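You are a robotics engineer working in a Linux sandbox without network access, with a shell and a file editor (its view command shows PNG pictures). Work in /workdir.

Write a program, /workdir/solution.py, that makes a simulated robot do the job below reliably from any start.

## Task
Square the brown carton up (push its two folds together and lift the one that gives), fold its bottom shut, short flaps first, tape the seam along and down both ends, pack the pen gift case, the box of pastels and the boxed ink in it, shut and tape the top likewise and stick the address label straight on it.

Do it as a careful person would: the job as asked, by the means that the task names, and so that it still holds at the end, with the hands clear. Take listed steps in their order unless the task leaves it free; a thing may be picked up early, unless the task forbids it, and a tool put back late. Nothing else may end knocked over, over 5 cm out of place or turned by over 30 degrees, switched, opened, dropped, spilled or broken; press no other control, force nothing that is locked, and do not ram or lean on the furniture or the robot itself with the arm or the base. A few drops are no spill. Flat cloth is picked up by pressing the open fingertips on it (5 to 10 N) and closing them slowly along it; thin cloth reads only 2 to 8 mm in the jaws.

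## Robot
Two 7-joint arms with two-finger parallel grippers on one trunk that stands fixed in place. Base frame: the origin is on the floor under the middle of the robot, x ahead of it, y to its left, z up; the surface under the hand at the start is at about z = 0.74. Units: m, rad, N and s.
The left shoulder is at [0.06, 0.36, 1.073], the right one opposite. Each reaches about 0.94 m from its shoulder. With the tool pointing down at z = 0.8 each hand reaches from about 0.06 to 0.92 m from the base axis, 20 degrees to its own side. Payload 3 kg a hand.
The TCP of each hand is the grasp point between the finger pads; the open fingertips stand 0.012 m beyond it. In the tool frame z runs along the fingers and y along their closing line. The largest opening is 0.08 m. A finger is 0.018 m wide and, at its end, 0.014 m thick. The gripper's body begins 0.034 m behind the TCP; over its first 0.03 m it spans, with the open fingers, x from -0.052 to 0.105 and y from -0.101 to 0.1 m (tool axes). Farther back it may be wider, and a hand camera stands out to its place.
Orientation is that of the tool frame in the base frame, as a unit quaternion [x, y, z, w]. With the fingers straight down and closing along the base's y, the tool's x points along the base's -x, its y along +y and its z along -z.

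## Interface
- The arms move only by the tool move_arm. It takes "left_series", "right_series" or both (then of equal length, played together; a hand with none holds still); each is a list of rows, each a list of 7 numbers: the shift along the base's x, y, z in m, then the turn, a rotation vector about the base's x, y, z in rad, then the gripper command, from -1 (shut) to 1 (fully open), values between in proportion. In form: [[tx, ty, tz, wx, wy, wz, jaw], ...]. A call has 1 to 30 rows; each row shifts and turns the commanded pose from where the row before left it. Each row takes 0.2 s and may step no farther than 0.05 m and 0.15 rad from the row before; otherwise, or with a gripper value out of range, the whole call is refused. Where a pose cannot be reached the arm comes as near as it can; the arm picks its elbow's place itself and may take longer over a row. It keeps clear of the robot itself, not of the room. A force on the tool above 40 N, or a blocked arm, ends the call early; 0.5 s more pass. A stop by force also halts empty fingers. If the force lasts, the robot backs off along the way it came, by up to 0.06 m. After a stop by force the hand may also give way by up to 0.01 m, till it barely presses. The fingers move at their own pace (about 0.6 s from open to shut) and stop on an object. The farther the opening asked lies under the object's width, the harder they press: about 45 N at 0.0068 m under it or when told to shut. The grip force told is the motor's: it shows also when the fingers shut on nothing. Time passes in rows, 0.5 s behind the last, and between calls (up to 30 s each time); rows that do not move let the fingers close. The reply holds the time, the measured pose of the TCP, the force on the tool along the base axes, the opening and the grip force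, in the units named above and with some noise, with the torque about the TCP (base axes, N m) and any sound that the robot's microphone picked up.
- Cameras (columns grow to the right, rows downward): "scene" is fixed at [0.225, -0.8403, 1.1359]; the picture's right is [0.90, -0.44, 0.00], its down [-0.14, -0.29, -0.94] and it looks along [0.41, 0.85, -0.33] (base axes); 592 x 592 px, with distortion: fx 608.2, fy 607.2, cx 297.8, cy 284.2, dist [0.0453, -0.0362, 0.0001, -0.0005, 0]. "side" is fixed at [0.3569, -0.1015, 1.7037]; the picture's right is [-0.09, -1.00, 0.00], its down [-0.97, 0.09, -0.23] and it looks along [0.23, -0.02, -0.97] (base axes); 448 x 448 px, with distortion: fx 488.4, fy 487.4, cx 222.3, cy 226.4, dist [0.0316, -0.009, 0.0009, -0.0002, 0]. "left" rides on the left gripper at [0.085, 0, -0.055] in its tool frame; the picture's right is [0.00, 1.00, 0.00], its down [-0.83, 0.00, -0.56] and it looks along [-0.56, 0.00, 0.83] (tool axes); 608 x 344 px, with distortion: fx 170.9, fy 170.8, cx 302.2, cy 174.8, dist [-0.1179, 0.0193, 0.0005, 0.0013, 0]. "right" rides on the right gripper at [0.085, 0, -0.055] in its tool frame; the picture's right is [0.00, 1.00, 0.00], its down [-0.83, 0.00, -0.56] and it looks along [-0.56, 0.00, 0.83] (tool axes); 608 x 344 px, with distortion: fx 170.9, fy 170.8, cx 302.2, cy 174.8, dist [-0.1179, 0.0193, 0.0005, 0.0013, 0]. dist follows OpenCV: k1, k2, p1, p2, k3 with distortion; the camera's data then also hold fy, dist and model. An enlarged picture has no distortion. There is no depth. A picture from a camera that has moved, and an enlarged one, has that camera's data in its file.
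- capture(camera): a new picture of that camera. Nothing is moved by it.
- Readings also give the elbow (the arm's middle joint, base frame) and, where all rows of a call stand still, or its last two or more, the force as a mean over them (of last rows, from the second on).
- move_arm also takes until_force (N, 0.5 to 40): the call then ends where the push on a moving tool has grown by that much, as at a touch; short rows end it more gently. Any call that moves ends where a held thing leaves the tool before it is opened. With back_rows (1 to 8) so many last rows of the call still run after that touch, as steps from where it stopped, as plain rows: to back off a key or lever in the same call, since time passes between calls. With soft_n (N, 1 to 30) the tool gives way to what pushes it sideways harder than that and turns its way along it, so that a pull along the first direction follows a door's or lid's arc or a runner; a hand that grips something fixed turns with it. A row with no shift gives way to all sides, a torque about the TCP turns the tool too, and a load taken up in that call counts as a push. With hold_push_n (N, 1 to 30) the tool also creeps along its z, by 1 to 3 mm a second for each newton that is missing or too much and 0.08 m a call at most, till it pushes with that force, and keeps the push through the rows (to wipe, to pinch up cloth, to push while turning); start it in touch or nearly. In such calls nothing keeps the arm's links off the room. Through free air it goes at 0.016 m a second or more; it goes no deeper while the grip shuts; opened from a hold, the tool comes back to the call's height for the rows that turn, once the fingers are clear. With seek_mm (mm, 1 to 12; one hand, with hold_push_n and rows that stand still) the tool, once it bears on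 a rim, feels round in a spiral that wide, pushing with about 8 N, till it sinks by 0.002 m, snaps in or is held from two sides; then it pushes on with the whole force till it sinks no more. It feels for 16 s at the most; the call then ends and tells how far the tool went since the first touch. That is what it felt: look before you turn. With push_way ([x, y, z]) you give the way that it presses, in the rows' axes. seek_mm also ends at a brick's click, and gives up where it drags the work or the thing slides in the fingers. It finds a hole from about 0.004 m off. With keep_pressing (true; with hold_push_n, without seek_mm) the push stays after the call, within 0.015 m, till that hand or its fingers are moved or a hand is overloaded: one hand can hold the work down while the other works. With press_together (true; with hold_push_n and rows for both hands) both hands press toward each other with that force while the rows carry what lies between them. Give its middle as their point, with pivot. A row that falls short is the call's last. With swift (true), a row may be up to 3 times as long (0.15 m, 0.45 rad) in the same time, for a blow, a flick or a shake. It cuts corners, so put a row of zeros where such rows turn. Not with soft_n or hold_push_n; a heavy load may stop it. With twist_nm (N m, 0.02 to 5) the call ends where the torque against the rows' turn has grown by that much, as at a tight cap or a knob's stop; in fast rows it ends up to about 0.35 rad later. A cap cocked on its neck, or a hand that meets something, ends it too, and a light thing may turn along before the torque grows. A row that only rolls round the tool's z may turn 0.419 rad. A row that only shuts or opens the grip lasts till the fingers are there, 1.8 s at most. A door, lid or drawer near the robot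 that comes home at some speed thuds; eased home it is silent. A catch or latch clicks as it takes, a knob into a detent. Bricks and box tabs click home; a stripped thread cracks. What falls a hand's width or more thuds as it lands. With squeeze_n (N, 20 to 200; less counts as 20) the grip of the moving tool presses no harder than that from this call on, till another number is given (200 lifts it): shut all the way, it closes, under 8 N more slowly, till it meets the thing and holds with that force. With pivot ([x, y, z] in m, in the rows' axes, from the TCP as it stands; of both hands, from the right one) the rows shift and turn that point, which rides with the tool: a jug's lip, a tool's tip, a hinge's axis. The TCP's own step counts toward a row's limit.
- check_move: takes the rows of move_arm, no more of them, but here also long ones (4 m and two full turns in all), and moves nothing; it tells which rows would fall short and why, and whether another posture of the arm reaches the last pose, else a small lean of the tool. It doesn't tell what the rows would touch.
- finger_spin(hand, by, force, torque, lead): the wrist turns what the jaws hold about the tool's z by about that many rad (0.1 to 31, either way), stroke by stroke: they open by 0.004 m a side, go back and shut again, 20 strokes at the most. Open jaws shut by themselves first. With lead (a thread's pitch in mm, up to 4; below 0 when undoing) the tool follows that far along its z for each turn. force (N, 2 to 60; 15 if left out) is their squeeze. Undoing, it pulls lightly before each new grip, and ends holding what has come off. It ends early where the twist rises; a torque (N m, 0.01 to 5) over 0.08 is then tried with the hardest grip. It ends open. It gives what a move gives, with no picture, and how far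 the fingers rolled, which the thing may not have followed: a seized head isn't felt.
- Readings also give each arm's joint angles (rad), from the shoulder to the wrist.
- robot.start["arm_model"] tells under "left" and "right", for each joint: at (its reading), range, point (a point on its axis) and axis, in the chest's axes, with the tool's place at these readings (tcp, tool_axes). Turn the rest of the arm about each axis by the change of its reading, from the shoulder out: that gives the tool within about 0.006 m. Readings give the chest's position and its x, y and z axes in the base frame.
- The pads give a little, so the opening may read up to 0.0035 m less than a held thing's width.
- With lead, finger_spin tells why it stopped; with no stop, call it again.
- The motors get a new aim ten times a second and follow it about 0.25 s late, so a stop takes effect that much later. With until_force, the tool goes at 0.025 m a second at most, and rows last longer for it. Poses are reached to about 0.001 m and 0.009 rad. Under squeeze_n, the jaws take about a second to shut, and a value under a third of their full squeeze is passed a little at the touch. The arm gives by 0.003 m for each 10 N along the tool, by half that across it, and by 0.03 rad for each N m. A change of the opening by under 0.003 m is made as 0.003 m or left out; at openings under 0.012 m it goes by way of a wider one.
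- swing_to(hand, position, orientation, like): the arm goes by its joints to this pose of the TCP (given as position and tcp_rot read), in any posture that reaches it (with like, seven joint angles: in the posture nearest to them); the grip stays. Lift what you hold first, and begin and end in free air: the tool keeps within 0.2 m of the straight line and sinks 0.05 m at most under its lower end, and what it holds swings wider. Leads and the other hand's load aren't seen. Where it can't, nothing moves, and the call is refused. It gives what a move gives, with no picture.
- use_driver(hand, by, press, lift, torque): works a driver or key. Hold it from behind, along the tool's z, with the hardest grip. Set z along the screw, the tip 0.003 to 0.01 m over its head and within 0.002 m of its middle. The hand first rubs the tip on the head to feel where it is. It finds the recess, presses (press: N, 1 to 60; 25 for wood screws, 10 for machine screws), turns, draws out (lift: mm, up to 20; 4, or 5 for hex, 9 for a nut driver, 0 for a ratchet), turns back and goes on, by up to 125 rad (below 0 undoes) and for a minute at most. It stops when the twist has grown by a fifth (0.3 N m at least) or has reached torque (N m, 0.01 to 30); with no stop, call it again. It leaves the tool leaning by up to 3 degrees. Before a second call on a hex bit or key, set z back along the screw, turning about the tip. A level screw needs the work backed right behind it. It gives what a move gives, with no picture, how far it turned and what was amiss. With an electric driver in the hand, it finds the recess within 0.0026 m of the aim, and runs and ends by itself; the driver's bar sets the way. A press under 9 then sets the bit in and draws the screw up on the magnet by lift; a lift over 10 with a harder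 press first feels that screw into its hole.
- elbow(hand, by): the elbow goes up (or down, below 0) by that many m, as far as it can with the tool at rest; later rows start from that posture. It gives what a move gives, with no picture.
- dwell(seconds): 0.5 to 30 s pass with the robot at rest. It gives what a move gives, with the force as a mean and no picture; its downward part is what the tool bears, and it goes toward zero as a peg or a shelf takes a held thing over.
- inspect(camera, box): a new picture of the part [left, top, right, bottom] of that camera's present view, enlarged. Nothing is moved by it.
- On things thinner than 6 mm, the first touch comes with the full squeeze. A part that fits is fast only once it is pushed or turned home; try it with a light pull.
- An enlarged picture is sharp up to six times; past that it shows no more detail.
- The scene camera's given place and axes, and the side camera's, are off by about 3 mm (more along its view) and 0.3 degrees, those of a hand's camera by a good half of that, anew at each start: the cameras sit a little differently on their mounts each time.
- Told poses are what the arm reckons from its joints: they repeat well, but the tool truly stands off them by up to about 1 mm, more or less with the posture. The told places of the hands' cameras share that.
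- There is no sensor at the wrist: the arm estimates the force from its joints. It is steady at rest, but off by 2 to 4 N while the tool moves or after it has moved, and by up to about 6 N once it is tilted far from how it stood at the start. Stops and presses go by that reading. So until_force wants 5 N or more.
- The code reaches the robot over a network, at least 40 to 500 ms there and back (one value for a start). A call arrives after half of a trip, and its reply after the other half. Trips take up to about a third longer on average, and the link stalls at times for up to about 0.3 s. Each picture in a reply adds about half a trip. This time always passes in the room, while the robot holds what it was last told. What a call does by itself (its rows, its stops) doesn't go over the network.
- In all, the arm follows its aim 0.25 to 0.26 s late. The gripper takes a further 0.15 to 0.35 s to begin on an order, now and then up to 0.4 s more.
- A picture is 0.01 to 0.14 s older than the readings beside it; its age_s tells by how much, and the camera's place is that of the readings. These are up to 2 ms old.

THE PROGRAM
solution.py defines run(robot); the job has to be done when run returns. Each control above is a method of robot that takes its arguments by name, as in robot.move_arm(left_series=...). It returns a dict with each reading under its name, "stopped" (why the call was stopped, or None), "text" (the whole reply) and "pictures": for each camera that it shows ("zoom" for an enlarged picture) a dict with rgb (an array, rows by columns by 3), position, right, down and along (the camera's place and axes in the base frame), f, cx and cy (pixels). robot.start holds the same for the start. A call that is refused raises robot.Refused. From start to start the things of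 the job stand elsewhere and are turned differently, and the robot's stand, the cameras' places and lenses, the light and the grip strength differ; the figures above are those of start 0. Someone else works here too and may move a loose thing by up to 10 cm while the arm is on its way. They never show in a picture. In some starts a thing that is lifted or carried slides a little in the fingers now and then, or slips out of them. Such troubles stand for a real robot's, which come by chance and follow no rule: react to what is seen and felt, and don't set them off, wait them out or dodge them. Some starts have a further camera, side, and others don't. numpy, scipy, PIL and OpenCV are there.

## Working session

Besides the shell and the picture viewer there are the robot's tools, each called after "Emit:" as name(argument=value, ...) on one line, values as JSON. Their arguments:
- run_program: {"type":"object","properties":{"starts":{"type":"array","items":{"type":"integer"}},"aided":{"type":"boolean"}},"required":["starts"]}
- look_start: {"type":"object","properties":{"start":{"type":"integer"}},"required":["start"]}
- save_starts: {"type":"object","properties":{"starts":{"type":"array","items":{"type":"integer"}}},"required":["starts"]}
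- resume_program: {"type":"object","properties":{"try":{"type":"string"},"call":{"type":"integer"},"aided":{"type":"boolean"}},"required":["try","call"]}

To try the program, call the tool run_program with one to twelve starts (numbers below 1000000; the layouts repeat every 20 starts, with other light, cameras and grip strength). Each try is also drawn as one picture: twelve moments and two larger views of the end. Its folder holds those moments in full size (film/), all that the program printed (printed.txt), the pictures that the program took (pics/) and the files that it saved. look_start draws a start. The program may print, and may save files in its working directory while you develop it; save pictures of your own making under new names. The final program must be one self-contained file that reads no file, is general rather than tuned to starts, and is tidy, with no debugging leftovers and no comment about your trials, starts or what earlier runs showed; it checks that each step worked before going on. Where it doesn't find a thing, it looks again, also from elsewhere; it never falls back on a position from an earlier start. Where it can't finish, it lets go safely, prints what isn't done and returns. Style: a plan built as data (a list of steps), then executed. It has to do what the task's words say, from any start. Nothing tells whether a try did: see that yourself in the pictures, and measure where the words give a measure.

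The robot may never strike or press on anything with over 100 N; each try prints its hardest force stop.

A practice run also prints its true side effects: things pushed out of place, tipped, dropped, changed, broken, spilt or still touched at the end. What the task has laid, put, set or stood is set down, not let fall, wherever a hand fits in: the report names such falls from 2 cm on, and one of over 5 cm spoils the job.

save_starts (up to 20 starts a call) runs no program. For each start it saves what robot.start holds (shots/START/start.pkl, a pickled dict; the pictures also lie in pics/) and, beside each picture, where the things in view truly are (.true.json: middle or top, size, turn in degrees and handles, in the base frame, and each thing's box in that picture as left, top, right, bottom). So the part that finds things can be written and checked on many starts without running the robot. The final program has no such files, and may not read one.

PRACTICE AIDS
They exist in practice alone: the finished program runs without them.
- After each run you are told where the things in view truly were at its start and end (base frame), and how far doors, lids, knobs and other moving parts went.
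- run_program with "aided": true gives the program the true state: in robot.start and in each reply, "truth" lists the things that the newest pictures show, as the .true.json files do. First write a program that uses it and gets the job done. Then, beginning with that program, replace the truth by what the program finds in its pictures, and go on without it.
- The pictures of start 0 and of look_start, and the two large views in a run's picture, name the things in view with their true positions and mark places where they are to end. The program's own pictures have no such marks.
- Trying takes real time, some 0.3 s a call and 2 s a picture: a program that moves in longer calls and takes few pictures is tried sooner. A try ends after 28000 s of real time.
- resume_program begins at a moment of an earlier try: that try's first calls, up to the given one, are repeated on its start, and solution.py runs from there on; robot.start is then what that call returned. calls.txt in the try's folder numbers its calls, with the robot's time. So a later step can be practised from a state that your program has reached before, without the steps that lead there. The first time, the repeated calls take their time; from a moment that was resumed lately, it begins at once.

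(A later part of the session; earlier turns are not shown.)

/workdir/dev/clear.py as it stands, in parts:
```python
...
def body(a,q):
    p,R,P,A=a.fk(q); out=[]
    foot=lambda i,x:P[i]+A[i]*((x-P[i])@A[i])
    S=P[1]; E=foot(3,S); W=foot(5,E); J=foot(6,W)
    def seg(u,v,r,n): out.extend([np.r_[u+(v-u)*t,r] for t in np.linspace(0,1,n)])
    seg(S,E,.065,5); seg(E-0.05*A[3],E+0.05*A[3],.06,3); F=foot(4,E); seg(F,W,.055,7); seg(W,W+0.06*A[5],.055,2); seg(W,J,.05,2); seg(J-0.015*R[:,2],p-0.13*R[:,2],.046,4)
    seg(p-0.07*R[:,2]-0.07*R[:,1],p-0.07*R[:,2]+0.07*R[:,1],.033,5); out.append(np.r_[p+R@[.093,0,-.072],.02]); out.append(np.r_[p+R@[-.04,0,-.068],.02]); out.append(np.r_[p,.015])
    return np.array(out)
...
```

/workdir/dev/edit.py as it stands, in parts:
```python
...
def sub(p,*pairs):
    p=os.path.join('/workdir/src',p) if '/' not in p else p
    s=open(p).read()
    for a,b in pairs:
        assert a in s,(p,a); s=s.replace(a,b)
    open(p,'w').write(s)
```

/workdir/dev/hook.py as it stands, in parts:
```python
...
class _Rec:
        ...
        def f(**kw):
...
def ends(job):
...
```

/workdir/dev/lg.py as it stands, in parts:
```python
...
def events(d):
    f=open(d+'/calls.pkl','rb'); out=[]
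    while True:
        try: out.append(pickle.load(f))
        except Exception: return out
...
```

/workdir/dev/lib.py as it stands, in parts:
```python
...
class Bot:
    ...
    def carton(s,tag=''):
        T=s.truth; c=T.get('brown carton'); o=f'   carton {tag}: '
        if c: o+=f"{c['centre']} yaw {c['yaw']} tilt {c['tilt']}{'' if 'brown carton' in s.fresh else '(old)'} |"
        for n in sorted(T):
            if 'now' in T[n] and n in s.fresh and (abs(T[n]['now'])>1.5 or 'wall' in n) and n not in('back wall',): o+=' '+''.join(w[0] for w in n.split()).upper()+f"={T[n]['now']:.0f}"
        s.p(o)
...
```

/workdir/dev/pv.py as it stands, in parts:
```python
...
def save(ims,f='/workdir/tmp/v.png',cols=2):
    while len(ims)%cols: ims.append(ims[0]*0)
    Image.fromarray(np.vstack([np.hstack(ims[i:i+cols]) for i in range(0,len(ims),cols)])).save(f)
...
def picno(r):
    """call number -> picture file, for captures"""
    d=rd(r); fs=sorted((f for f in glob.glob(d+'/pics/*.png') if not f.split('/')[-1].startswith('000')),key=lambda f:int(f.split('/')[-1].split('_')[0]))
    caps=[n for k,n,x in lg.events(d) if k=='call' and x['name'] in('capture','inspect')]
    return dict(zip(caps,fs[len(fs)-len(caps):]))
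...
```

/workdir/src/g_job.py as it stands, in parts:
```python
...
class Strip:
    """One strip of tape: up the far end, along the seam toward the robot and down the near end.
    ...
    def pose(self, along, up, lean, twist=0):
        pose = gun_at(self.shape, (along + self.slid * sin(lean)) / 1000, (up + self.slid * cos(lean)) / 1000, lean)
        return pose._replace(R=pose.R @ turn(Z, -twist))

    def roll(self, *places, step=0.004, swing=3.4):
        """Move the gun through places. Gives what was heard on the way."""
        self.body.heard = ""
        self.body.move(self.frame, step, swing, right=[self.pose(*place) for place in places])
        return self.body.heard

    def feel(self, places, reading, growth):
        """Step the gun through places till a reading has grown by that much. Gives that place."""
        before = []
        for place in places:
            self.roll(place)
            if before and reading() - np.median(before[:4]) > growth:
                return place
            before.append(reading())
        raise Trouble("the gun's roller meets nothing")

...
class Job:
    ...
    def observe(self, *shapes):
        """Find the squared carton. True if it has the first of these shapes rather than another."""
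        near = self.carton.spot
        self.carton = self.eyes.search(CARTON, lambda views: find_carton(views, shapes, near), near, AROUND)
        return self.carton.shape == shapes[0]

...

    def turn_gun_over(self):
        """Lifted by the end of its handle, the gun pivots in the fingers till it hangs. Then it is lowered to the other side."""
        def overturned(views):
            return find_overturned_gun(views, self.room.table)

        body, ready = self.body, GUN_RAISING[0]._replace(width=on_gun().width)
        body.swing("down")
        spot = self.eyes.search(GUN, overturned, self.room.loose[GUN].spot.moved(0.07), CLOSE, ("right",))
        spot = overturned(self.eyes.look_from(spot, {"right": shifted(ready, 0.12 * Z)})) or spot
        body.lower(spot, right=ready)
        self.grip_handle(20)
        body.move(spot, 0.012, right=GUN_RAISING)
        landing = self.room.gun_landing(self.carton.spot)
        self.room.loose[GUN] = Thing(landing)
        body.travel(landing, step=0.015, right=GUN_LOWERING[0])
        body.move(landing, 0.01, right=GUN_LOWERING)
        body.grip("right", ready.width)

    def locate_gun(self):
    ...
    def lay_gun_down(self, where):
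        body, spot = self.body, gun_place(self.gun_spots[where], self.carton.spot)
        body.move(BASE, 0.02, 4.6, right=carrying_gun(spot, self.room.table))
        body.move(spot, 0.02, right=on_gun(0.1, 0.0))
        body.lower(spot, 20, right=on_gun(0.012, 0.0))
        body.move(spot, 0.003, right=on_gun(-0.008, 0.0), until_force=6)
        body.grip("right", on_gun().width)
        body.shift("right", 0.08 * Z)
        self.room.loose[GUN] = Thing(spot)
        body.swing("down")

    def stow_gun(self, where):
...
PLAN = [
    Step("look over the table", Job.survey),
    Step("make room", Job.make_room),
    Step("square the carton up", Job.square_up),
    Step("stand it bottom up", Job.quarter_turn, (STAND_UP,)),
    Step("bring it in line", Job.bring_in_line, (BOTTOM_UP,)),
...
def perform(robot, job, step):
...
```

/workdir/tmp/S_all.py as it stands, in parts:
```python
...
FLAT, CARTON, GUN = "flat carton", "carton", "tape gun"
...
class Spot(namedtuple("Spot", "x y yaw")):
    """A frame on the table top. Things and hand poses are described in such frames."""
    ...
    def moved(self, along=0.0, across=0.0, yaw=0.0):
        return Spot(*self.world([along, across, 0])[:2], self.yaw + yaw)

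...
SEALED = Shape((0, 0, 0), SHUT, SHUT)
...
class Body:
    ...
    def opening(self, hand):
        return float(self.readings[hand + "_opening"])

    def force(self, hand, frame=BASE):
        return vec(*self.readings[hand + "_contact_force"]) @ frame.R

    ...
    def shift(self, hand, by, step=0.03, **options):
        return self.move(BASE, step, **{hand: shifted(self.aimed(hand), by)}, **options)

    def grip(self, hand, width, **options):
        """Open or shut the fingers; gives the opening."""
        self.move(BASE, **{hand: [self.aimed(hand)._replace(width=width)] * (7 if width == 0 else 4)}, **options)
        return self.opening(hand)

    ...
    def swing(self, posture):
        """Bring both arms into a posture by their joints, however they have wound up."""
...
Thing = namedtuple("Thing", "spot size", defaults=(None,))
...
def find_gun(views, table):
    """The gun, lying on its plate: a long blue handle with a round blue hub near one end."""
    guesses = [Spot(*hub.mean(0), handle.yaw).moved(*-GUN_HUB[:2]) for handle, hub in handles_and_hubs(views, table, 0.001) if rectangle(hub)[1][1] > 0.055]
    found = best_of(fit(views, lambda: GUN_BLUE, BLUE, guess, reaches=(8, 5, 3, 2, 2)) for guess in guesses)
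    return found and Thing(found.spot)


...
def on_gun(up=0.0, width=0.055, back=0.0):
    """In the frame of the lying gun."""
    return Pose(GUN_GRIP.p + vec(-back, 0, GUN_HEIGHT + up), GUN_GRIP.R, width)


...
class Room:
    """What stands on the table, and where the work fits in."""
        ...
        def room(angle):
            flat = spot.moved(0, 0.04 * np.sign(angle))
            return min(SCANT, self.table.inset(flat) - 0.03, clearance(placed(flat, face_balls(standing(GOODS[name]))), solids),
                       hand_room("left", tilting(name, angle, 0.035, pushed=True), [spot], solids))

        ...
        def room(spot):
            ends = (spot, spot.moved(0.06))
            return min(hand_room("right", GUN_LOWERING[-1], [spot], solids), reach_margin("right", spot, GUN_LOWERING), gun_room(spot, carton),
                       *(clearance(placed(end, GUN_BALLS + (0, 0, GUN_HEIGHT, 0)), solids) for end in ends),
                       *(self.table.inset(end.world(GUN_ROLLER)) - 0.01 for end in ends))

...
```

```bash
cd /workdir && python - <<'E'
import sys; sys.path.insert(0,'dev'); import lg, numpy as np
last=None
for k,n,x in lg.events('runs/148_start187'):
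    if k=='call':
        ch=[c[0] for c in x['chain'] if c[0] not in('exp','tape','move','roll','<genexpr>')][::-1][:3]; r=x['r']
        if ch!=last or r.get('heard') or r.get('stopped'):
            if n<760: print(n,'/'.join(ch),np.round(r.get('right_position',[]),3),r.get('right_opening'),r.get('heard') or '',(r.get('stopped') or '')[:20])
        last=ch
    elif k in('trouble','step'): print(n,k,x)
    elif k=='feel': print(n,k,x['result'])
E
```

```text
467 step (18, 'tape the top')
468 is_taped/observe/search [ 0.421 -0.56   1.111] 0.0778  
472 take_gun/locate_gun/find [ 0.558 -0.568  0.999] 0.0778  
486 take_gun/locate_gun/turn_gun_over [ 0.48  -0.491  1.08 ] 0.0778  
503 take_gun/locate_gun/find [ 0.501 -0.482  0.908] 0.055  
503 trouble ('tape the top', "right hand out of reach, approached as far as the arm can: row 4 (row 4: the arm can't take that pose from this posture; short by 0.019 m and 0.0 rad)")
504 back_off [ 0.484 -0.476  0.944] 0.055  
505 back_off/rise [ 0.483 -0.475  1.08 ] 0.055  
506 unwind/swing_arm [ 0.48 -0.49  1.08] 0.055  
507 is_taped/observe/search [ 0.48  -0.49   1.111] 0.055  
511 take_gun/locate_gun/find [ 0.507 -0.516  0.999] 0.0799  
513 take_gun/hover/travel_alone [ 0.609 -0.523  1.   ] 0.055  
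514 take_gun/hover [ 0.61  -0.522  0.849] 0.055  
515 take_gun/hover/view [] None  
516 take_gun/lower [ 0.609 -0.522  0.769] 0.055  
517 take_gun/grip_handle/grip [ 0.609 -0.522  0.768] 0.022  
518 take_gun [ 0.609 -0.522  0.788] 0.022  
521 lay/approach/travel [ 0.45  -0.485  1.08 ] 0.022  
522 lay/approach [ 0.603 -0.161  1.112] 0.022  
524 lay/approach/reach_under [ 0.616 -0.112  0.978] 0.022  
527 lay/approach [ 0.615 -0.112  0.978] 0.022  
528 lay/approach/hold_down [ 0.615 -0.112  0.978] 0.022  
534 lay/up_far_end/feel_wall [ 0.604 -0.121  0.978] 0.022  
540 lay/up_far_end/feel_wall [ 0.593 -0.13   0.979] 0.022 rip 
541 feel [np.float64(-106.5), -33, -8, 0]
542 lay/up_far_end [ 0.591 -0.132  0.979] 0.0251  
543 lay/up_far_end [ 0.592 -0.132  0.968] 0.0251 rip 
544 lay/up_far_end [ 0.575 -0.146  1.049] 0.022 rip, rip 
545 lay/along_seam/feel [ 0.574 -0.145  1.047] 0.022  
554 feel [-95, 14, -5, 0]
555 lay/along_seam [ 0.56  -0.158  1.031] 0.022 rip 
557 lay/along_seam [ 0.384 -0.302  1.035] 0.022 rip, rip, snap 
558 lay/along_seam [ 0.293 -0.377  0.992] 0.022 rip, rip 
559 lay/down_near_end [ 0.293 -0.376  0.992] 0.022  
560 lay/down_near_end/hold_down [ 0.293 -0.376  0.992] 0.022  
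565 lay/down_near_end [ 0.242 -0.418  0.95 ] 0.022  
566 lay/down_near_end/feel_wall [ 0.242 -0.419  0.935] 0.022  
569 lay/down_near_end/feel_wall [ 0.247 -0.415  0.934] 0.0221 rip 
570 feel [np.float64(116.0), -10, 68, 0]
571 lay/down_near_end [ 0.248 -0.413  0.902] 0.0245 rip, rip 
573 lay/down_near_end [ 0.298 -0.373  0.964] 0.0244 snap 
575 lay/withdraw [ 0.306 -0.367  1.056] 0.0223  
577 lay_gun_down [ 0.452 -0.485  1.08 ] 0.022  
579 lay_gun_down/lower [ 0.447 -0.535  0.78 ] 0.022  
580 lay_gun_down [ 0.447 -0.535  0.768] 0.022  stopped in row 6 (ri
581 lay_gun_down/grip [ 0.445 -0.535  0.768] 0.055  
582 lay_gun_down/shift [ 0.446 -0.535  0.848] 0.055  
583 lay_gun_down/swing/travel [ 0.446 -0.534  1.08 ] 0.055  
585 lay_gun_down/swing/swing_arm [ 0.48 -0.49  1.08] 0.0799  
587 is_taped/observe/search [ 0.479 -0.49   1.11 ] 0.0799  
591 is_taped/look_from/travel [ 0.356 -0.327  1.08 ] 0.0799  
592 is_taped/look_from [ 0.356 -0.327  0.918] 0.0799  
593 is_taped/look_from/view [] None  
595 is_taped/look_from/travel [ 0.356 -0.327  1.081] 0.0799  
597 is_taped/look_from [ 0.382 -0.356  0.959] 0.0799  
598 is_taped/look_from/view [] None  
599 trouble ('tape the top', 'the tape does not lie along the seam and down both ends')
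600 back_off [ 0.382 -0.356  1.   ] 0.0799  
601 back_off/rise [ 0.382 -0.356  1.08 ] 0.0799  
602 is_taped/observe/search [ 0.382 -0.356  1.111] 0.0799  
606 is_taped/look_from/travel [ 0.356 -0.326  1.08 ] 0.0799  
607 is_taped/look_from [ 0.356 -0.326  0.919] 0.0799  
608 is_taped/look_from/view [] None  
610 is_taped/look_from/travel [ 0.355 -0.326  1.08 ] 0.0799  
612 is_taped/look_from [ 0.381 -0.357  0.959] 0.0799  
613 is_taped/look_from/view [] None  
615 observe/search/look [ 0.381 -0.356  1.11 ] 0.0799  
619 take_gun/locate_gun/find [ 0.359 -0.531  1.001] 0.0799  
621 take_gun/hover/travel_alone [ 0.451 -0.536  1.   ] 0.055  
622 take_gun/hover [ 0.45  -0.535  0.848] 0.055  
623 take_gun/hover/view [] None  
624 take_gun/lower [ 0.45  -0.534  0.768] 0.055  
625 take_gun/grip_handle/grip [ 0.45  -0.534  0.768] 0.022  
626 take_gun [ 0.45  -0.535  0.788] 0.0218  
629 lay/approach/travel [ 0.449 -0.483  1.079] 0.0218  
630 lay/approach [ 0.593 -0.195  1.114] 0.0218  
632 lay/approach/reach_under [ 0.614 -0.114  0.978] 0.0218  
635 lay/approach [ 0.614 -0.114  0.978] 0.0218  
636 lay/approach/hold_down [ 0.614 -0.114  0.978] 0.0218  
641 lay/up_far_end/feel_wall [ 0.605 -0.121  0.978] 0.0218  
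648 feel [np.float64(-106.5), -33, -8, 0]
649 lay/up_far_end [ 0.593 -0.132  0.978] 0.0246  
651 trouble ('tape the top', 'the tape has not stuck to the far end')
652 back_off [ 0.576 -0.146  1.047] 0.0218  
653 back_off/withdraw [ 0.576 -0.146  1.047] 0.0218  
655 unwind/swing_arm [ 0.566 -0.309  1.118] 0.0218  
656 lay_gun_down [ 0.451 -0.484  1.079] 0.0218  
658 lay_gun_down/lower [ 0.446 -0.534  0.784] 0.0218  
659 lay_gun_down [ 0.446 -0.534  0.784] 0.0218  stopped in row 2 (ri
660 lay_gun_down/grip [ 0.445 -0.533  0.785] 0.0549  
661 lay_gun_down/shift [ 0.444 -0.533  0.865] 0.0549  
662 lay_gun_down/swing/travel [ 0.444 -0.533  1.08 ] 0.0549  
664 lay_gun_down/swing/swing_arm [ 0.48 -0.49  1.08] 0.0799  
666 is_taped/observe/search [ 0.48 -0.49  1.11] 0.0799  
670 is_taped/look_from/travel [ 0.356 -0.327  1.079] 0.0799  
671 is_taped/look_from [ 0.356 -0.327  0.919] 0.0799  
672 is_taped/look_from/view [] None  
674 is_taped/look_from/travel [ 0.356 -0.327  1.08 ] 0.0799  
676 is_taped/look_from [ 0.382 -0.358  0.959] 0.0799  
677 is_taped/look_from/view [] None  
679 observe/search/look [ 0.382 -0.358  1.111] 0.0799  
683 take_gun/locate_gun/find [ 0.359 -0.53   1.   ] 0.0799  
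685 take_gun/hover/travel_alone [ 0.449 -0.535  1.   ] 0.0549  
686 take_gun/hover [ 0.448 -0.535  0.849] 0.0549  
687 take_gun/hover/view [] None  
688 take_gun/lower [ 0.449 -0.534  0.768] 0.0549  
689 take_gun/grip_handle/grip [ 0.449 -0.534  0.768] 0.022  
690 take_gun [ 0.449 -0.534  0.788] 0.022  
693 lay/approach/travel [ 0.45  -0.485  1.079] 0.022  
694 lay/approach [ 0.596 -0.197  1.114] 0.022  
696 lay/approach/reach_under [ 0.617 -0.116  0.978] 0.022  
699 lay/approach [ 0.617 -0.116  0.978] 0.022  
700 lay/approach/hold_down [ 0.617 -0.116  0.978] 0.022  
706 lay/up_far_end/feel_wall [ 0.605 -0.122  0.979] 0.022  
713 lay/up_far_end/feel_wall [ 0.593 -0.132  0.978] 0.0221 rip 
714 feel [np.float64(-104.0), -33, -8, 0]
715 lay/up_far_end [ 0.591 -0.134  0.979] 0.0246  
716 lay/up_far_end [ 0.591 -0.134  0.969] 0.0246 rip 
717 lay/up_far_end [ 0.576 -0.146  1.048] 0.022 rip, rip 
718 lay/along_seam/feel [ 0.576 -0.146  1.047] 0.022  
728 lay/along_seam/feel [ 0.577 -0.146  1.029] 0.022 rip 
728 feel [-95, 12, -5, 0]
729 lay/along_seam [ 0.562 -0.158  1.031] 0.022  
731 lay/along_seam [ 0.385 -0.302  1.034] 0.022 rip, rip, rip, rip, rip 
732 lay/along_seam [ 0.294 -0.377  0.99 ] 0.0221 rip, rip 
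733 lay/down_near_end [ 0.294 -0.376  0.99 ] 0.0221  
734 lay/down_near_end/hold_down [ 0.294 -0.376  0.99 ] 0.0221  
740 lay/down_near_end [ 0.242 -0.418  0.948] 0.022  
741 lay/down_near_end/feel_wall [ 0.242 -0.418  0.933] 0.022  
743 lay/down_near_end/feel_wall [ 0.245 -0.415  0.933] 0.0221 rip 
744 feel [np.float64(118.5), -10, 68, 0]
745 lay/down_near_end [ 0.246 -0.414  0.9  ] 0.0244 rip, rip 
747 lay/down_near_end [ 0.296 -0.374  0.961] 0.0241 snap 
749 lay/withdraw [ 0.303 -0.369  1.052] 0.022  
751 lay_gun_down [ 0.452 -0.485  1.077] 0.022  
753 lay_gun_down/lower [ 0.445 -0.535  0.778] 0.022  
754 lay_gun_down [ 0.446 -0.534  0.767] 0.022  stopped in row 6 (ri
755 lay_gun_down/grip [ 0.445 -0.534  0.768] 0.055  
756 lay_gun_down/shift [ 0.445 -0.534  0.848] 0.055  
757 lay_gun_down/swing/travel [ 0.444 -0.534  1.08 ] 0.055  
759 lay_gun_down/swing/swing_arm [ 0.48  -0.491  1.08 ] 0.0799  
768 step (19, 'see that the gun is back')
771 step (20, 'make room for the labelling')
783 step (21, 'stick the label on')
808 step (22, 'press the label down')
824 step (23, 'take the hands away')
```

View /workdir/runs/148_start187/film.png

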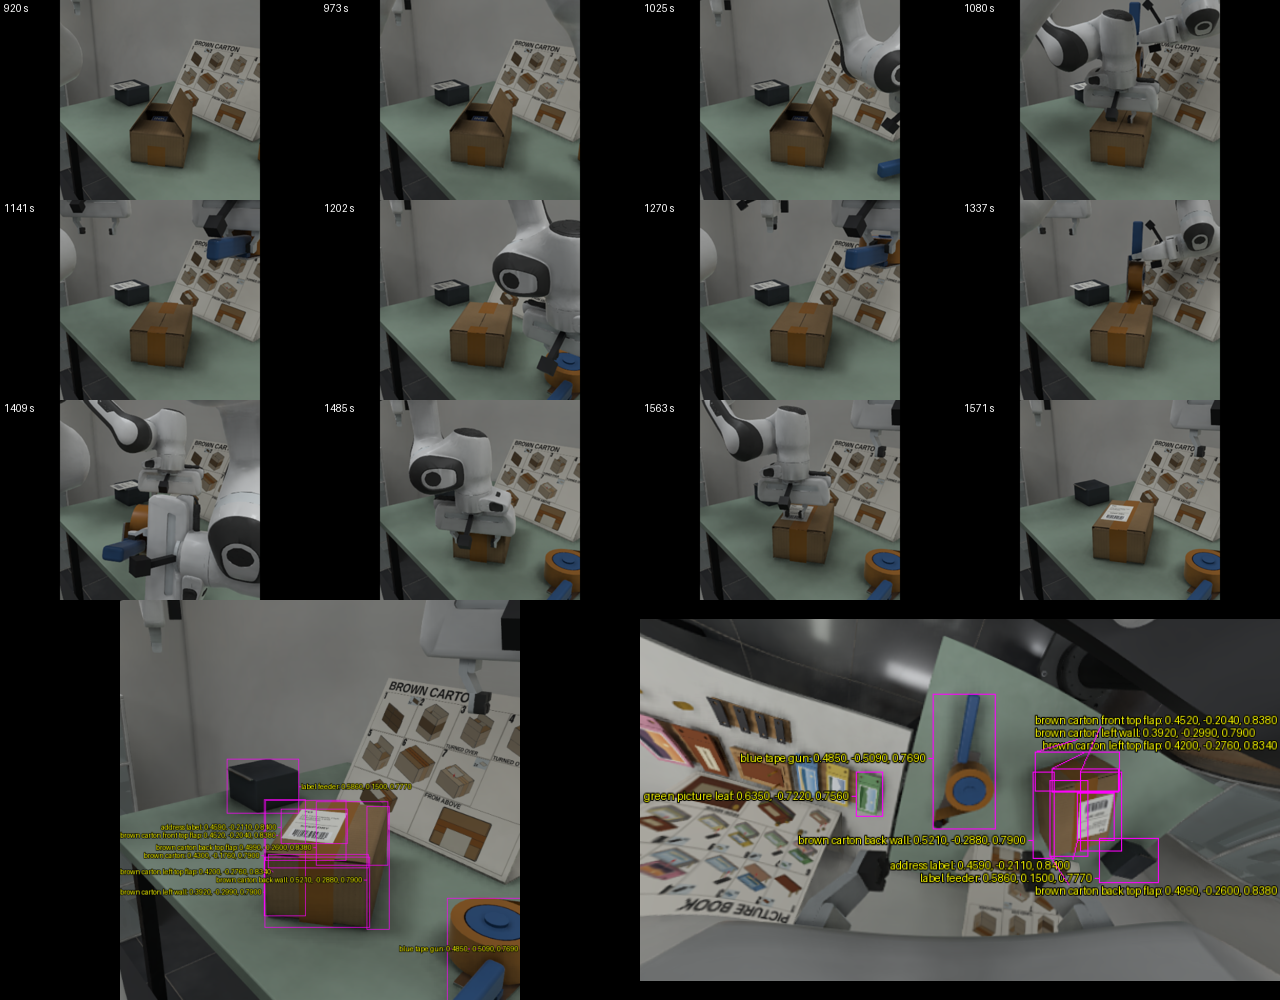

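```bash
cd /workdir && python - <<'E'
import sys,glob; sys.path.insert(0,'dev')
from pv import *
tot=0
for d in sorted(glob.glob('runs/12[1-9]_*')+glob.glob('runs/1[34]?_*')):
    try: ev=lg.events(d)
    except Exception: continue
    for k,n,x in ev:
        if k=='call':
            ch=[c[0] for c in x['chain']]
            if 'along_seam' in ch and len(x['kw'].get('right_series',[]))==30: tot+=1
            if 'snap' in str(x['r'].get('heard')) and 'down_near_end' not in ch: print(d,n,ch[:4],x['r']['heard'])
print(tot)
ev=lg.events('runs/148_start187')
for k,n,x in ev:
    if k=='call' and n in (554,555,557,558,728,729,731,732): r=x['r']; print(n,r['right_contact_force'],r['right_torque'],r['right_grasp_force'],[l for l in r['text'].splitlines() if 'heard' in l or 'snap' in l])
    if k in('hover','observe'): print(n,k,x['result'] if k=='hover' else np.round(x['carton'][0],4))
m=picno('148_start187'); print([ (n,f[-14:]) for n,f in m.items() if 580<n<600 or 760<n<770])
fs=[m[n] for n in m if 592<n<595 or 766<n<769]
ims=[np.array(Image.open(f).convert('RGB')) for f in fs]; save([(i*1.5).clip(0,255).astype('u1') for i in ims])
E
```

```text
runs/127_start69 191 ['move', 'withdraw', 'lay', 'tape'] snap
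runs/128_start81 190 ['move', 'withdraw', 'back_off'] snap
runs/128_start81 241 ['move', 'withdraw', 'back_off'] snap
runs/128_start81 293 ['move', 'withdraw', 'back_off'] snap
runs/128_start81 344 ['move', 'withdraw', 'back_off'] snap
runs/128_start81 403 ['move', 'roll', 'along_seam', 'lay'] snap
runs/130_start81 192 ['move', 'shift', 'exp'] snap
runs/136_start81 192 ['move', 'withdraw', 'back_off'] snap
runs/136_start81 295 ['move', 'withdraw', 'back_off'] snap
runs/136_start81 590 ['move', 'withdraw', 'back_off'] snap
runs/136_start81 642 ['move', 'withdraw', 'back_off'] snap
runs/140_start160 397 ['move', 'roll', 'up_far_end', 'lay'] snap, rip, snap, rip, rip
runs/140_start161 412 ['move', 'roll', 'up_far_end', 'lay'] snap, rip
runs/140_start161 413 ['move', 'roll', 'up_far_end', 'lay'] snap, rip, rip
runs/140_start162 409 ['move', 'roll', 'up_far_end', 'lay'] snap, rip
runs/140_start162 410 ['move', 'roll', 'up_far_end', 'lay'] snap, rip, rip
runs/140_start171 465 ['move', 'withdraw', 'lay', 'tape'] snap
runs/140_start179 430 ['move', 'roll', 'up_far_end', 'lay'] snap, rip
runs/140_start179 431 ['move', 'roll', 'up_far_end', 'lay'] snap, rip, rip
runs/145_start168 464 ['move', 'roll', 'up_far_end', 'lay'] snap, rip
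runs/145_start168 465 ['move', 'roll', 'up_far_end', 'lay'] snap, rip, rip
runs/145_start169 399 ['move', 'roll', 'up_far_end', 'lay'] snap, rip
runs/145_start169 400 ['move', 'roll', 'up_far_end', 'lay'] snap, rip, rip
runs/145_start180 406 ['move', 'roll', 'up_far_end', 'lay'] snap, rip
runs/145_start180 407 ['move', 'roll', 'up_far_end', 'lay'] snap, rip, rip
runs/148_start187 557 ['move', 'roll', 'along_seam', 'lay'] rip, rip, snap
115
471 observe [  0.4596  -0.2392 219.5865]
471 observe [  0.4597  -0.2392 219.4124]
510 observe [  0.4599  -0.2394 219.6365]
510 observe [  0.4595  -0.2398 219.3673]
515 hover [np.float64(0.5562032064989262), np.float64(-0.5052135625243632), np.float64(-17.921353128942094)]
554 [-1.6, -3.4, -2.8] [0.2, 0.16, -0.4] 26.4 []
555 [-2.1, -3.0, -6.1] [0.37, 0.23, -0.4] 25.8 ['heard: rip']
557 [-2.5, -2.0, -7.6] [0.54, 0.55, -0.52] 25.3 ['heard: rip, rip, snap']
558 [-3.6, -3.4, -3.4] [1.09, 0.07, -0.52] 26.0 ['heard: rip, rip']
590 observe [  0.46    -0.2401 219.5163]
605 observe [  0.46   -0.24  219.512]
618 observe [  0.4599  -0.2401 219.0923]
623 hover [np.float64(0.3968057777855851), np.float64(-0.5450913205199062), np.float64(10.332932871234982)]
669 observe [  0.4598  -0.2409 219.8379]
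682 observe [  0.4601  -0.2407 219.0993]
687 hover [np.float64(0.39486600759325263), np.float64(-0.5439152279477972), np.float64(10.382207279434809)]
728 [-2.0, -0.7, 0.7] [0.18, 0.34, -0.54] 26.0 ['heard: rip']
729 [-1.6, -2.1, 2.9] [0.14, 0.32, -0.55] 26.3 []
731 [-2.1, -2.6, 2.4] [0.61, 0.09, -0.4] 26.5 ['heard: rip, rip, rip, rip, rip']
732 [-2.7, -4.3, -4.4] [1.07, 0.12, -0.54] 26.3 ['heard: rip, rip']
764 observe [  0.4604  -0.2425 219.3924]
775 observe [  0.4601  -0.2427 219.3579]
787 observe [  0.476   -0.2295 218.795 ]
[(589, 's/649_left.png'), (590, '/650_right.png'), (593, 's/653_left.png'), (594, '/654_right.png'), (598, 's/658_left.png'), (599, '/659_right.png'), (763, 's/827_left.png'), (764, '/828_right.png'), (767, 's/831_left.png'), (768, '/832_right.png')]
```

View /workdir/tmp/v.png

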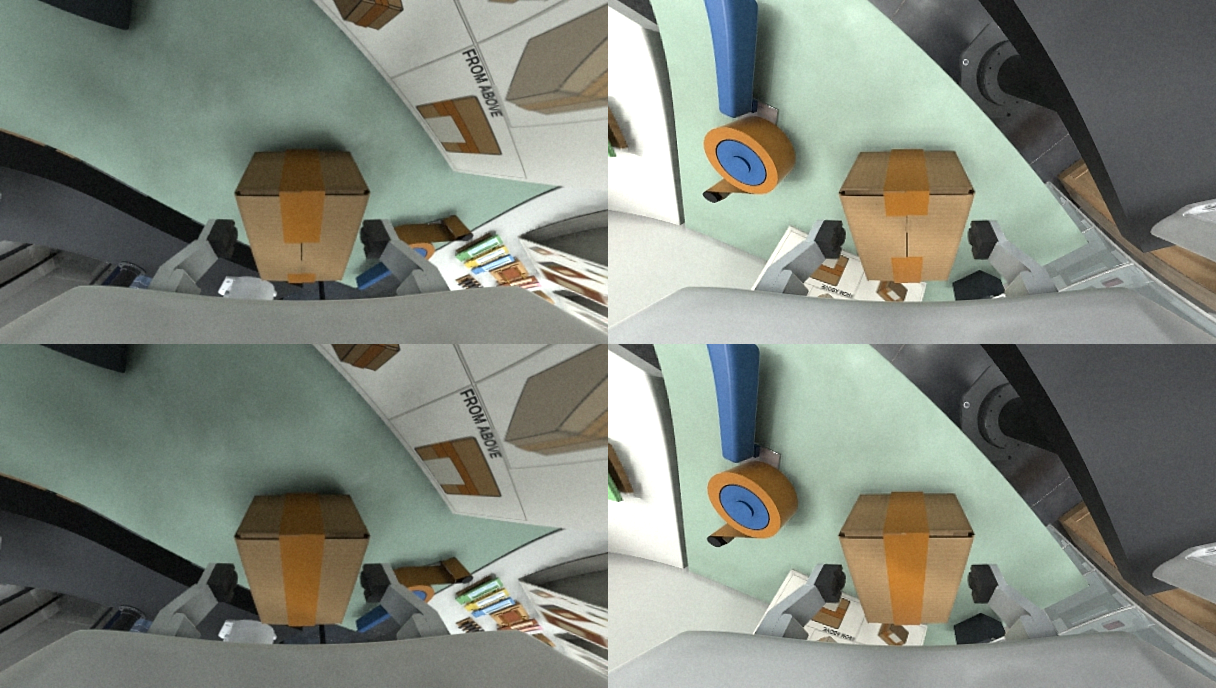

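```bash
cd /workdir && cat > tmp/t33.py <<'E'
import sys,glob; sys.path.insert(0,'dev')
import lg, numpy as np
for d in sorted(sum((glob.glob(f'runs/{r}_*') for r in sys.argv[1:]),[])):
    ev=lg.events(d); o=None; step=0
    for k,n,x in ev:
        if k=='step': step=x[0]
        if k=='call':
            ch=[c[0] for c in x['chain']]; r=x['r']
            if 'hold_down' in ch and 'approach' in ch: free=r['right_contact_force'][2]; o=dict(f=[],roll=[],snap='',op=[]); g=r['right_grasp_force']
            if 'up_far_end' in ch and 'feel' not in ch: o['snap']+=''.join(w[0] for w in str(r.get('heard') or '').split())+'|'; o['op'].append(r['right_opening']*1000)
            if 'up_far_end' in ch and 'feel' in ch and r.get('heard'): o['snap']+='R'
            if 'along_seam' in ch and 'feel' in ch: o['f'].append(r['right_contact_force'][2]-free)
            elif 'along_seam' in ch and 'roll' in ch:
                o['roll'].append(r['right_contact_force'][2]-free)
                if len(o['roll'])==2: print(d[5:8],d[14:],'%2d'%step,'g%.0f'%g,'wall',wall,'op %.1f'%o['op'][0],'%-12s'%o['snap'],'up',up,' '.join('%3.0f'%f for f in o['f'][:2]+o['f'][-4:]),'|',' '.join('%3.0f'%f for f in o['roll']))
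        if k=='feel':
            if x['result'][2]==-5: up=x['result'][1]
            if x['result'][2]==-8: wall=x['result'][0]
E
python tmp/t33.py 140 145 148
```

```text
140 160  7 g28 wall -109.0 op 23.9 R||rr|       up 16   1  -1  -1  -0   1   6 |   9   7
140 160 17 g28 wall -109.0 op 23.9 RR||srsrr|   up 16   0  -1   0   1   3   8 |  10   9
140 161  7 g26 wall -104.0 op 25.0 R|r|rr|      up 14   0   0   0   1   2  10 |  10   8
140 161 17 g27 wall -104.0 op 24.8 Rr|sr|srr|   up 16   1   1   0   0   2   8 |  10   9
140 162  7 g33 wall -106.5 op 23.5 R||rr|       up 18  -3  -3  -0  -1  -0   4 |   6   2
140 162 17 g33 wall -106.5 op 23.5 R|sr|srr|    up 18   1   0   1   1   2   8 |   8   6
140 163  7 g28 wall -101.5 op 24.0 R|r|rr|      up 14   1   1   0   1   1   9 |   9   2
140 167  7 g26 wall -106.5 op 25.0 Rr||rrr|     up 18   1   0   0   1   1   6 |   5   0
140 167 17 g24 wall -106.5 op 25.3 R|r|rr|      up 16  -0  -0  -0   0   1   7 |   9   6
140 170  7 g33 wall -101.5 op 23.4 R|r|rrr|     up 8   0   1   0  -2   2   7 |   9   2
140 170 17 g33 wall -101.5 op 23.4 R|r|rrr|     up 8   0   1   2   1   1   6 |  10   4
140 171  7 g30 wall -106.5 op 23.2 R|r|rr|      up 10   0   0   1   1   3   7 |  10   6
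140 171 17 g30 wall -104.0 op 23.2 R|r|rr|      up 8  -0   0  -1  -2  -0   6 |   8   8
140 172  7 g24 wall -104.0 op 26.2 R|r|rrr|     up 10  -0  -1  -0  -0   2   8 |   7   6
140 172 17 g24 wall -104.0 op 25.9 r|r|r|       up 8  -0   0   1   1   5  10 |  10   8
140 174  7 g30 wall -104.0 op 23.6 R|r|rr|      up 10  -2  -1  -1  -0  -0   6 |   7   7
140 174 17 g30 wall -104.0 op 23.2 R|r|r|       up 10   1   1   0   1   1   9 |   9   9
140 175  7 g29 wall -104.0 op 24.0 R|r|rr|      up 14   0  -0   0   0   2   8 |   7   2
140 175 17 g29 wall -104.0 op 24.0 R|r|rrr|     up 14  -1  -2  -1  -1  -0   6 |   6   3
140 179  7 g21 wall -106.5 op 27.4 Rr||rr|      up 20  -2  -2  -2  -1  -0   6 |   6   5
140 179 17 g20 wall -104.0 op 27.1 r|sr|srr|    up 20  -1   0   0   1   3   8 |   9   9
145 164  7 g26 wall -106.5 op 24.8 R|r|rr|      up 10   0   0  -0   1   3  10 |  11   8
145 164 17 g26 wall -106.5 op 24.8 R|r|rr|      up 10   0   0   1   1   1   6 |   7   2
145 165  7 g25 wall -109.0 op 25.2 Rr||rr|      up 16   3   2   2   2   6  11 |  10   5
145 165 17 g25 wall -109.0 op 25.2 R|r|rr|      up 16   1   2   1   1   3   8 |   8   7
145 166  7 g26 wall -106.5 op 25.2 R|r|rr|      up 14  -1  -0  -0  -0   1   7 |   7   8
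145 166 17 g26 wall -106.5 op 25.0 R|r|rr|      up 14  -0  -0  -0  -0   2   8 |   7   8
145 168  7 g20 wall -106.5 op 27.6 r||r|        up 22  -1  -1  -0   0   0   7 |   6   2
145 168 17 g20 wall -106.5 op 27.6 r|sr|srr|    up 20   1   1   1   1   2  10 |   9   6
145 169  7 g28 wall -109.0 op 24.0 R||rr|       up 18  -1   1   1   2   3   9 |   7   5
145 169 17 g27 wall -106.5 op 24.1 R|sr|srr|    up 16   1   3   1   1   8  13 |  14  12
145 173  7 g30 wall -109.0 op 23.3 R|r|rr|      up 14  -0  -0   0  -0   2   8 |   8   6
145 173 17 g29 wall -106.5 op 23.4 R|r|rr|      up 14  -0   0   1   0   2   8 |   7   3
145 177  7 g26 wall -106.5 op 24.8 R|r|rr|      up 12   3   3   2   2   8  14 |  15  10
145 177 17 g25 wall -106.5 op 24.8 R|r|rr|      up 12   0  -0  -0  -0   2   8 |   9   7
145 178  7 g25 wall -111.5 op 25.4 R|r|rr|      up 16   2   3   3   2   6  12 |  14   8
145 178 17 g24 wall -111.5 op 25.4 rr||r|       up 18   1   1   1   1   1   6 |   9   3
145 180  7 g27 wall -106.5 op 25.1 Rr||rr|      up 16   1   1   0   1   4   9 |   9   6
145 180 17 g26 wall -106.5 op 25.3 Rr|sr|srr|   up 16   0   0   0   0   2   8 |   7   4
145 183  7 g31 wall -106.5 op 23.2 R|r|rr|      up 12  -1  -0  -0  -1  -0   6 |   7   2
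145 183 17 g31 wall -106.5 op 23.2 R|r|rr|      up 12  -1  -2  -0   0  -0   5 |   8   3
145 194  7 g22 wall -106.5 op 26.6 R|r|rr|      up 16  -2  -1  -1  -1   0   7 |   6   2
145 194 17 g22 wall -109.0 op 26.4 R|r|r|       up 16  -1  -1   1   0   4   9 |   9   7
145 196  7 g31 wall -106.5 op 23.3 R|r|rrr|     up 12   0   0  -0  -0   2   7 |   7   4
145 196 17 g32 wall -104.0 op 23.5 R|r|rr|      up 10  -1   0  -1  -0   4  10 |  13  10
148 187 18 g26 wall -106.5 op 25.1 R|r|rr|      up 14  -4  -4   0  -0  -0   3 |  -0  -2
148 187 18 g26 wall -104.0 op 24.6 R|r|rr|      up 12  -3  -2  -1  -1   0   6 |   9   8
```

```bash
cd /workdir && python - <<'E'
import sys; sys.path.insert(0,'dev'); import lg, numpy as np
for k,n,x in lg.events('runs/145_start169'):
    if 394<n<403 and k=='call': print(n,[c[0] for c in x['chain']][:4],len(x['kw']['right_series']),x['r']['right_position'],x['r']['right_opening'],x['r'].get('heard'))
    if 360<n<403 and k in('observe','feel'): print(n,k,x['result'],x['carton'][0])
E
```

```text
365 observe True [np.float64(0.4858611199751439), np.float64(-0.252518604361455), np.float64(218.92349923174535)]
365 observe True [np.float64(0.48604356771654067), np.float64(-0.2524190462133033), np.float64(218.8284500175933)]
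365 observe True [np.float64(0.48584477626010675), np.float64(-0.25250398499157534), np.float64(218.91473260154797)]
395 ['move', 'roll', 'feel', 'feel_wall'] 1 [0.6235, -0.1412, 0.9781] 0.022 None
396 ['move', 'roll', 'feel', 'feel_wall'] 1 [0.6218, -0.1428, 0.9779] 0.0221 rip
397 ['move', 'roll', 'feel', 'feel_wall'] 1 [0.6196, -0.1448, 0.9778] 0.0223 None
397 feel [np.float64(-106.5), -33, -8, 0] [np.float64(0.48584477626010675), np.float64(-0.25250398499157534), np.float64(218.91473260154797)]
398 ['move', 'roll', 'up_far_end', 'lay'] 2 [0.6197, -0.1436, 0.9789] 0.0241 None
399 ['move', 'roll', 'up_far_end', 'lay'] 3 [0.62, -0.1437, 0.969] 0.0241 snap, rip
400 ['move', 'roll', 'up_far_end', 'lay'] 26 [0.6022, -0.158, 1.0479] 0.022 snap, rip, rip
401 ['move', 'roll', 'feel', 'along_seam'] 1 [0.6029, -0.1584, 1.046] 0.022 None
402 ['move', 'roll', 'feel', 'along_seam'] 1 [0.6024, -0.1584, 1.0439] 0.022 None
```

```bash
cd /workdir && python - <<'E'
import sys
sys.path.insert(0,'dev')
from edit import sub
sub('src/g_job.py',('np.median(before[:4])','np.median(before)'))
E
cat > tmp/e32.py <<'E'

def exp(job):
    b = job.body
    job.carton = job.carton._replace(spot=Spot(0.48584, -0.2525, 218.915))
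    s = Strip(b, job.carton); wall = -106.5
    b.aim["right"] = s.frame.pose(s.pose(wall, -33, -8))
    print('twist', s.twist)
    for up in (-33, -36.3, -39.7, -43, -39, -35, -31, -27, -23, -19, -15, -11, -7, -4):
        print(up, s.roll((wall, up, -8, -s.twist)), b.opening("right"), b.force("right", s.frame).round(0), end=' ; ')
    for p in ((wall, -4, -8), (wall, 14, -8), (wall + 3, 28, -8), (-95, 34, -5)): print(p, s.roll(p), end=' ; ')
    for part in (s.along_seam, s.down_near_end, s.withdraw): part()
    job.lay_gun_down("home"); job.observe(SEALED); ends(job)
E
dev/go from=145_start169:17 exp=tmp/e32.py at=397 snap=3
```

```text
resume 145_start169 call 365 (17, 'tape the top')
```

Emit:
resume_program(try="145_start169", call=397)

```text
start 169: the program ran to its end; ended at 990 s after 73 calls; force stops 0; side effects: none; picture: runs/149_start169/film.png
truly, at the start (base frame, m): brown carton middle [0.54, -0.17, 0.742], turned -90.0 degrees; pen gift case middle [0.45, 0.075, 0.753], turned -93.0 degrees; brown carton inside top [0.498, -0.17, 0.813], turned -90.0 degrees; box of pastels middle [0.563, 0.166, 0.752], turned -178.0 degrees; boxed ink middle [0.54, 0.01, 0.766], turned -84.0 degrees; address label middle [0.66, 0.1, 0.815], turned -90.0 degrees; brown carton back top flap middle [0.624, -0.31, 0.751], turned to 0.0 degrees (shut 90.0, open 0.0); brown carton back wall middle [0.54, -0.31, 0.751], turned to 178.0 degrees (shut 90.0, open 0.0); brown carton front top flap middle [0.624, -0.17, 0.742], turned to 0.0 degrees (shut 90.0, open 0.0); brown carton left top flap middle [0.62, -0.135, 0.748], turned to 0.0 degrees (shut 90.0, open 0.0); brown carton left wall middle [0.54, -0.135, 0.748], turned to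 2.0 degrees (shut 90.0, open 0.0); brown carton back bottom flap middle [0.456, -0.31, 0.751], turned to 0.0 degrees (shut 90.0, open 0.0); carton leaflet middle [0.884, -0.24, 0.873], turned -90.0 degrees; brown carton front bottom flap middle [0.456, -0.17, 0.742], turned to 0.0 degrees (shut 90.0, open 0.0); brown carton left bottom flap middle [0.46, -0.135, 0.748], turned to 0.0 degrees (shut 90.0, open 0.0); label feeder middle [0.686, 0.1, 0.777], turned -90.0 degrees
truly, at the end (base frame, m): brown carton middle [0.441, -0.196, 0.79], turned 39.0 degrees; pen gift case middle [0.494, -0.286, 0.76], turned 50.0 degrees; brown carton inside top [0.486, -0.252, 0.748], turned 39.0 degrees; box of pastels middle [0.456, -0.251, 0.758], turned -130.0 degrees; boxed ink middle [0.478, -0.239, 0.798], turned 40.0 degrees; address label middle [0.66, 0.1, 0.815], turned -90.0 degrees; brown carton left top flap middle [0.431, -0.296, 0.834], turned to 90.1 degrees (shut 90.0, open 0.0); brown carton left wall middle [0.404, -0.319, 0.79], turned to 89.2 degrees (shut 90.0, open 0.0); brown carton front top flap middle [0.464, -0.224, 0.838], turned to 90.3 degrees (shut 90.0, open 0.0); brown carton back top flap middle [0.51, -0.279, 0.838], turned to 90.3 degrees (shut 90.0, open 0.0); brown carton left bottom flap middle [0.431, -0.296, 0.745], turned to 89.7 degrees (shut 90.0, open 0.0); brown carton back wall middle [0.533, -0.307, 0.79], turned to 90.8 degrees (shut 90.0, open 0.0); brown carton front bottom flap middle [0.464, -0.224, 0.742], turned to 90.0 degrees (shut 90.0, open 0.0); brown carton right top flap middle [0.543, -0.207, 0.834], turned to 90.1 degrees (shut 90.0, open 0.0); brown carton back bottom flap middle [0.51, -0.279, 0.742], turned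 to 90.0 degrees (shut 90.0, open 0.0); brown carton right wall middle [0.57, -0.185, 0.79], turned to 89.2 degrees (shut 90.0, open 0.0)
truly, parts that move: brown carton back top flap turns from 90 (shut) to 0 (open) degrees: 0 at the start, -134.1 to 90.4 on the way, 90.3 at the end; brown carton back wall turns from 90 (shut) to 0 (open) degrees: 178 at the start, 45 to 178 on the way, 90.8 at the end; brown carton front top flap turns from 90 (shut) to 0 (open) degrees: 0 at the start, -137.4 to 90.3 on the way, 90.3 at the end; brown carton left top flap turns from 90 (shut) to 0 (open) degrees: 0 at the start, -2.6 to 147.9 on the way, 90.1 at the end; brown carton left wall turns from 90 (shut) to 0 (open) degrees: 2 at the start, 2 to 135 on the way, 89.2 at the end; brown carton back bottom flap turns from 90 (shut) to 0 (open) degrees: 0 at the start, -0.1 to 90.4 on the way, 90 at the end; brown carton front bottom flap turns from 90 (shut) to 0 (open) degrees: 0 at the start, 0 to 90.4 on the way, 90 at the end; brown carton left bottom flap turns from 90 (shut) to 0 (open) degrees: 0 at the start, 0 to 157.1 on the way, 89.7 at the end
twist 6.089999999999998
-33  0.0239 [-6.  1. -1.] ; -36.3  0.0239 [-6. -1.  2.] ; -39.7  0.0239 [-5.  2.  3.] ; -43 snap, rip 0.0239 [-5.  1.  3.] ; -39 snap, rip 0.0239 [-5. -0. -1.] ; -35  0.0239 [-6.  1.  0.] ; -31  0.0239 [-7. -1. -1.] ; -27 rip 0.0239 [-4.  1. -1.] ; -23  0.0239 [-6.  1. -2.] ; -19  0.0239 [-6.  1. -2.] ; -15  0.0239 [-7. -0. -2.] ; -11  0.0239 [-7.  0. -0.] ; -7 rip 0.0239 [-7.  1. -1.] ; -4  0.0239 [-6.  1. -2.] ; (-106.5, -4, -8)  ; (-106.5, 14, -8)  ; (-103.5, 28, -8)  ; (-95, 34, -5)  ; legs [[], []]
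```

```bash
cd /workdir && ls runs/149_start169/pics/*.png | tail -5; python - <<'E'
import sys,glob; sys.path.insert(0,'dev')
from pv import *
fs=sorted(glob.glob('runs/149_start169/pics/*zoom*.png')); print(fs)
ims=[np.array(Image.open(f).convert('RGB')).astype('f4') for f in fs]
save([(i*130/i.mean()).clip(0,255).astype('u1') for i in ims])
E
```

```text
runs/149_start169/pics/515_right.png
runs/149_start169/pics/519_left.png
runs/149_start169/pics/520_zoom.png
runs/149_start169/pics/524_right.png
runs/149_start169/pics/525_zoom.png
['runs/149_start169/pics/520_zoom.png', 'runs/149_start169/pics/525_zoom.png']
```

View /workdir/tmp/v.png

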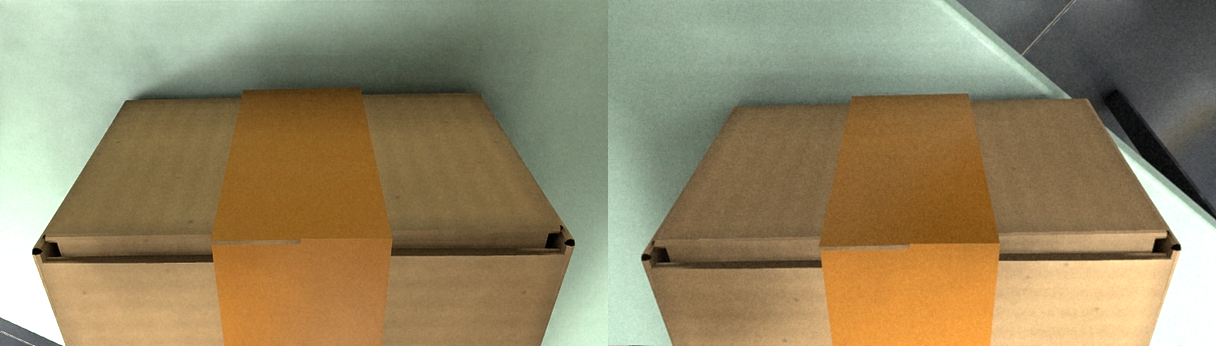

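```bash
cd /workdir && python - <<'E'
import sys
sys.path.insert(0,'dev')
from edit import sub
sub('src/g_job.py',('''    def turn_gun_over(self):''','''    def release_gun(self, spot):
        self.body.grip("right", on_gun().width)
        self.body.shift("right", 0.08 * Z)
        self.room.loose[GUN] = Thing(spot)
        self.body.swing("down")

    def turn_gun_over(self):'''),('''        self.room.loose[GUN] = Thing(landing)
''',''),('''        body.grip("right", ready.width)
''','''        self.release_gun(landing)
'''),('''        body.grip("right", on_gun().width)
        body.shift("right", 0.08 * Z)
        self.room.loose[GUN] = Thing(spot)
        body.swing("down")
''','''        self.release_gun(spot)
'''))
E
cat > tmp/e33.py <<'E'

def exp(job):
    global find_overturned_gun
    real, landing = find_overturned_gun, Room.gun_landing
    find_overturned_gun = lambda views, table: (t := find_gun(views, table)) and t.spot
    def other(self, carton):
        s = landing(self, carton); return s.moved(0.1).moved(yaw=YAW + 18).moved(-0.1 + BACK)
    Room.gun_landing = other
    was = job.room.loose[GUN]
    job.turn_gun_over()
    find_overturned_gun, Room.gun_landing = real, landing; job.room.loose[GUN] = was
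    rec = job.body.robot
    print(perform(rec, job, PLAN[8]), np.round(job.gun_spots["aside"], 3), np.round(job.room.loose[GUN].spot, 3))
YAW, BACK = -18, 0
E
dev/go from=145_start168:8 exp=tmp/e33.py
```

```text
resume 145_start168 call 271 (8, 'tip the carton on its end')
```

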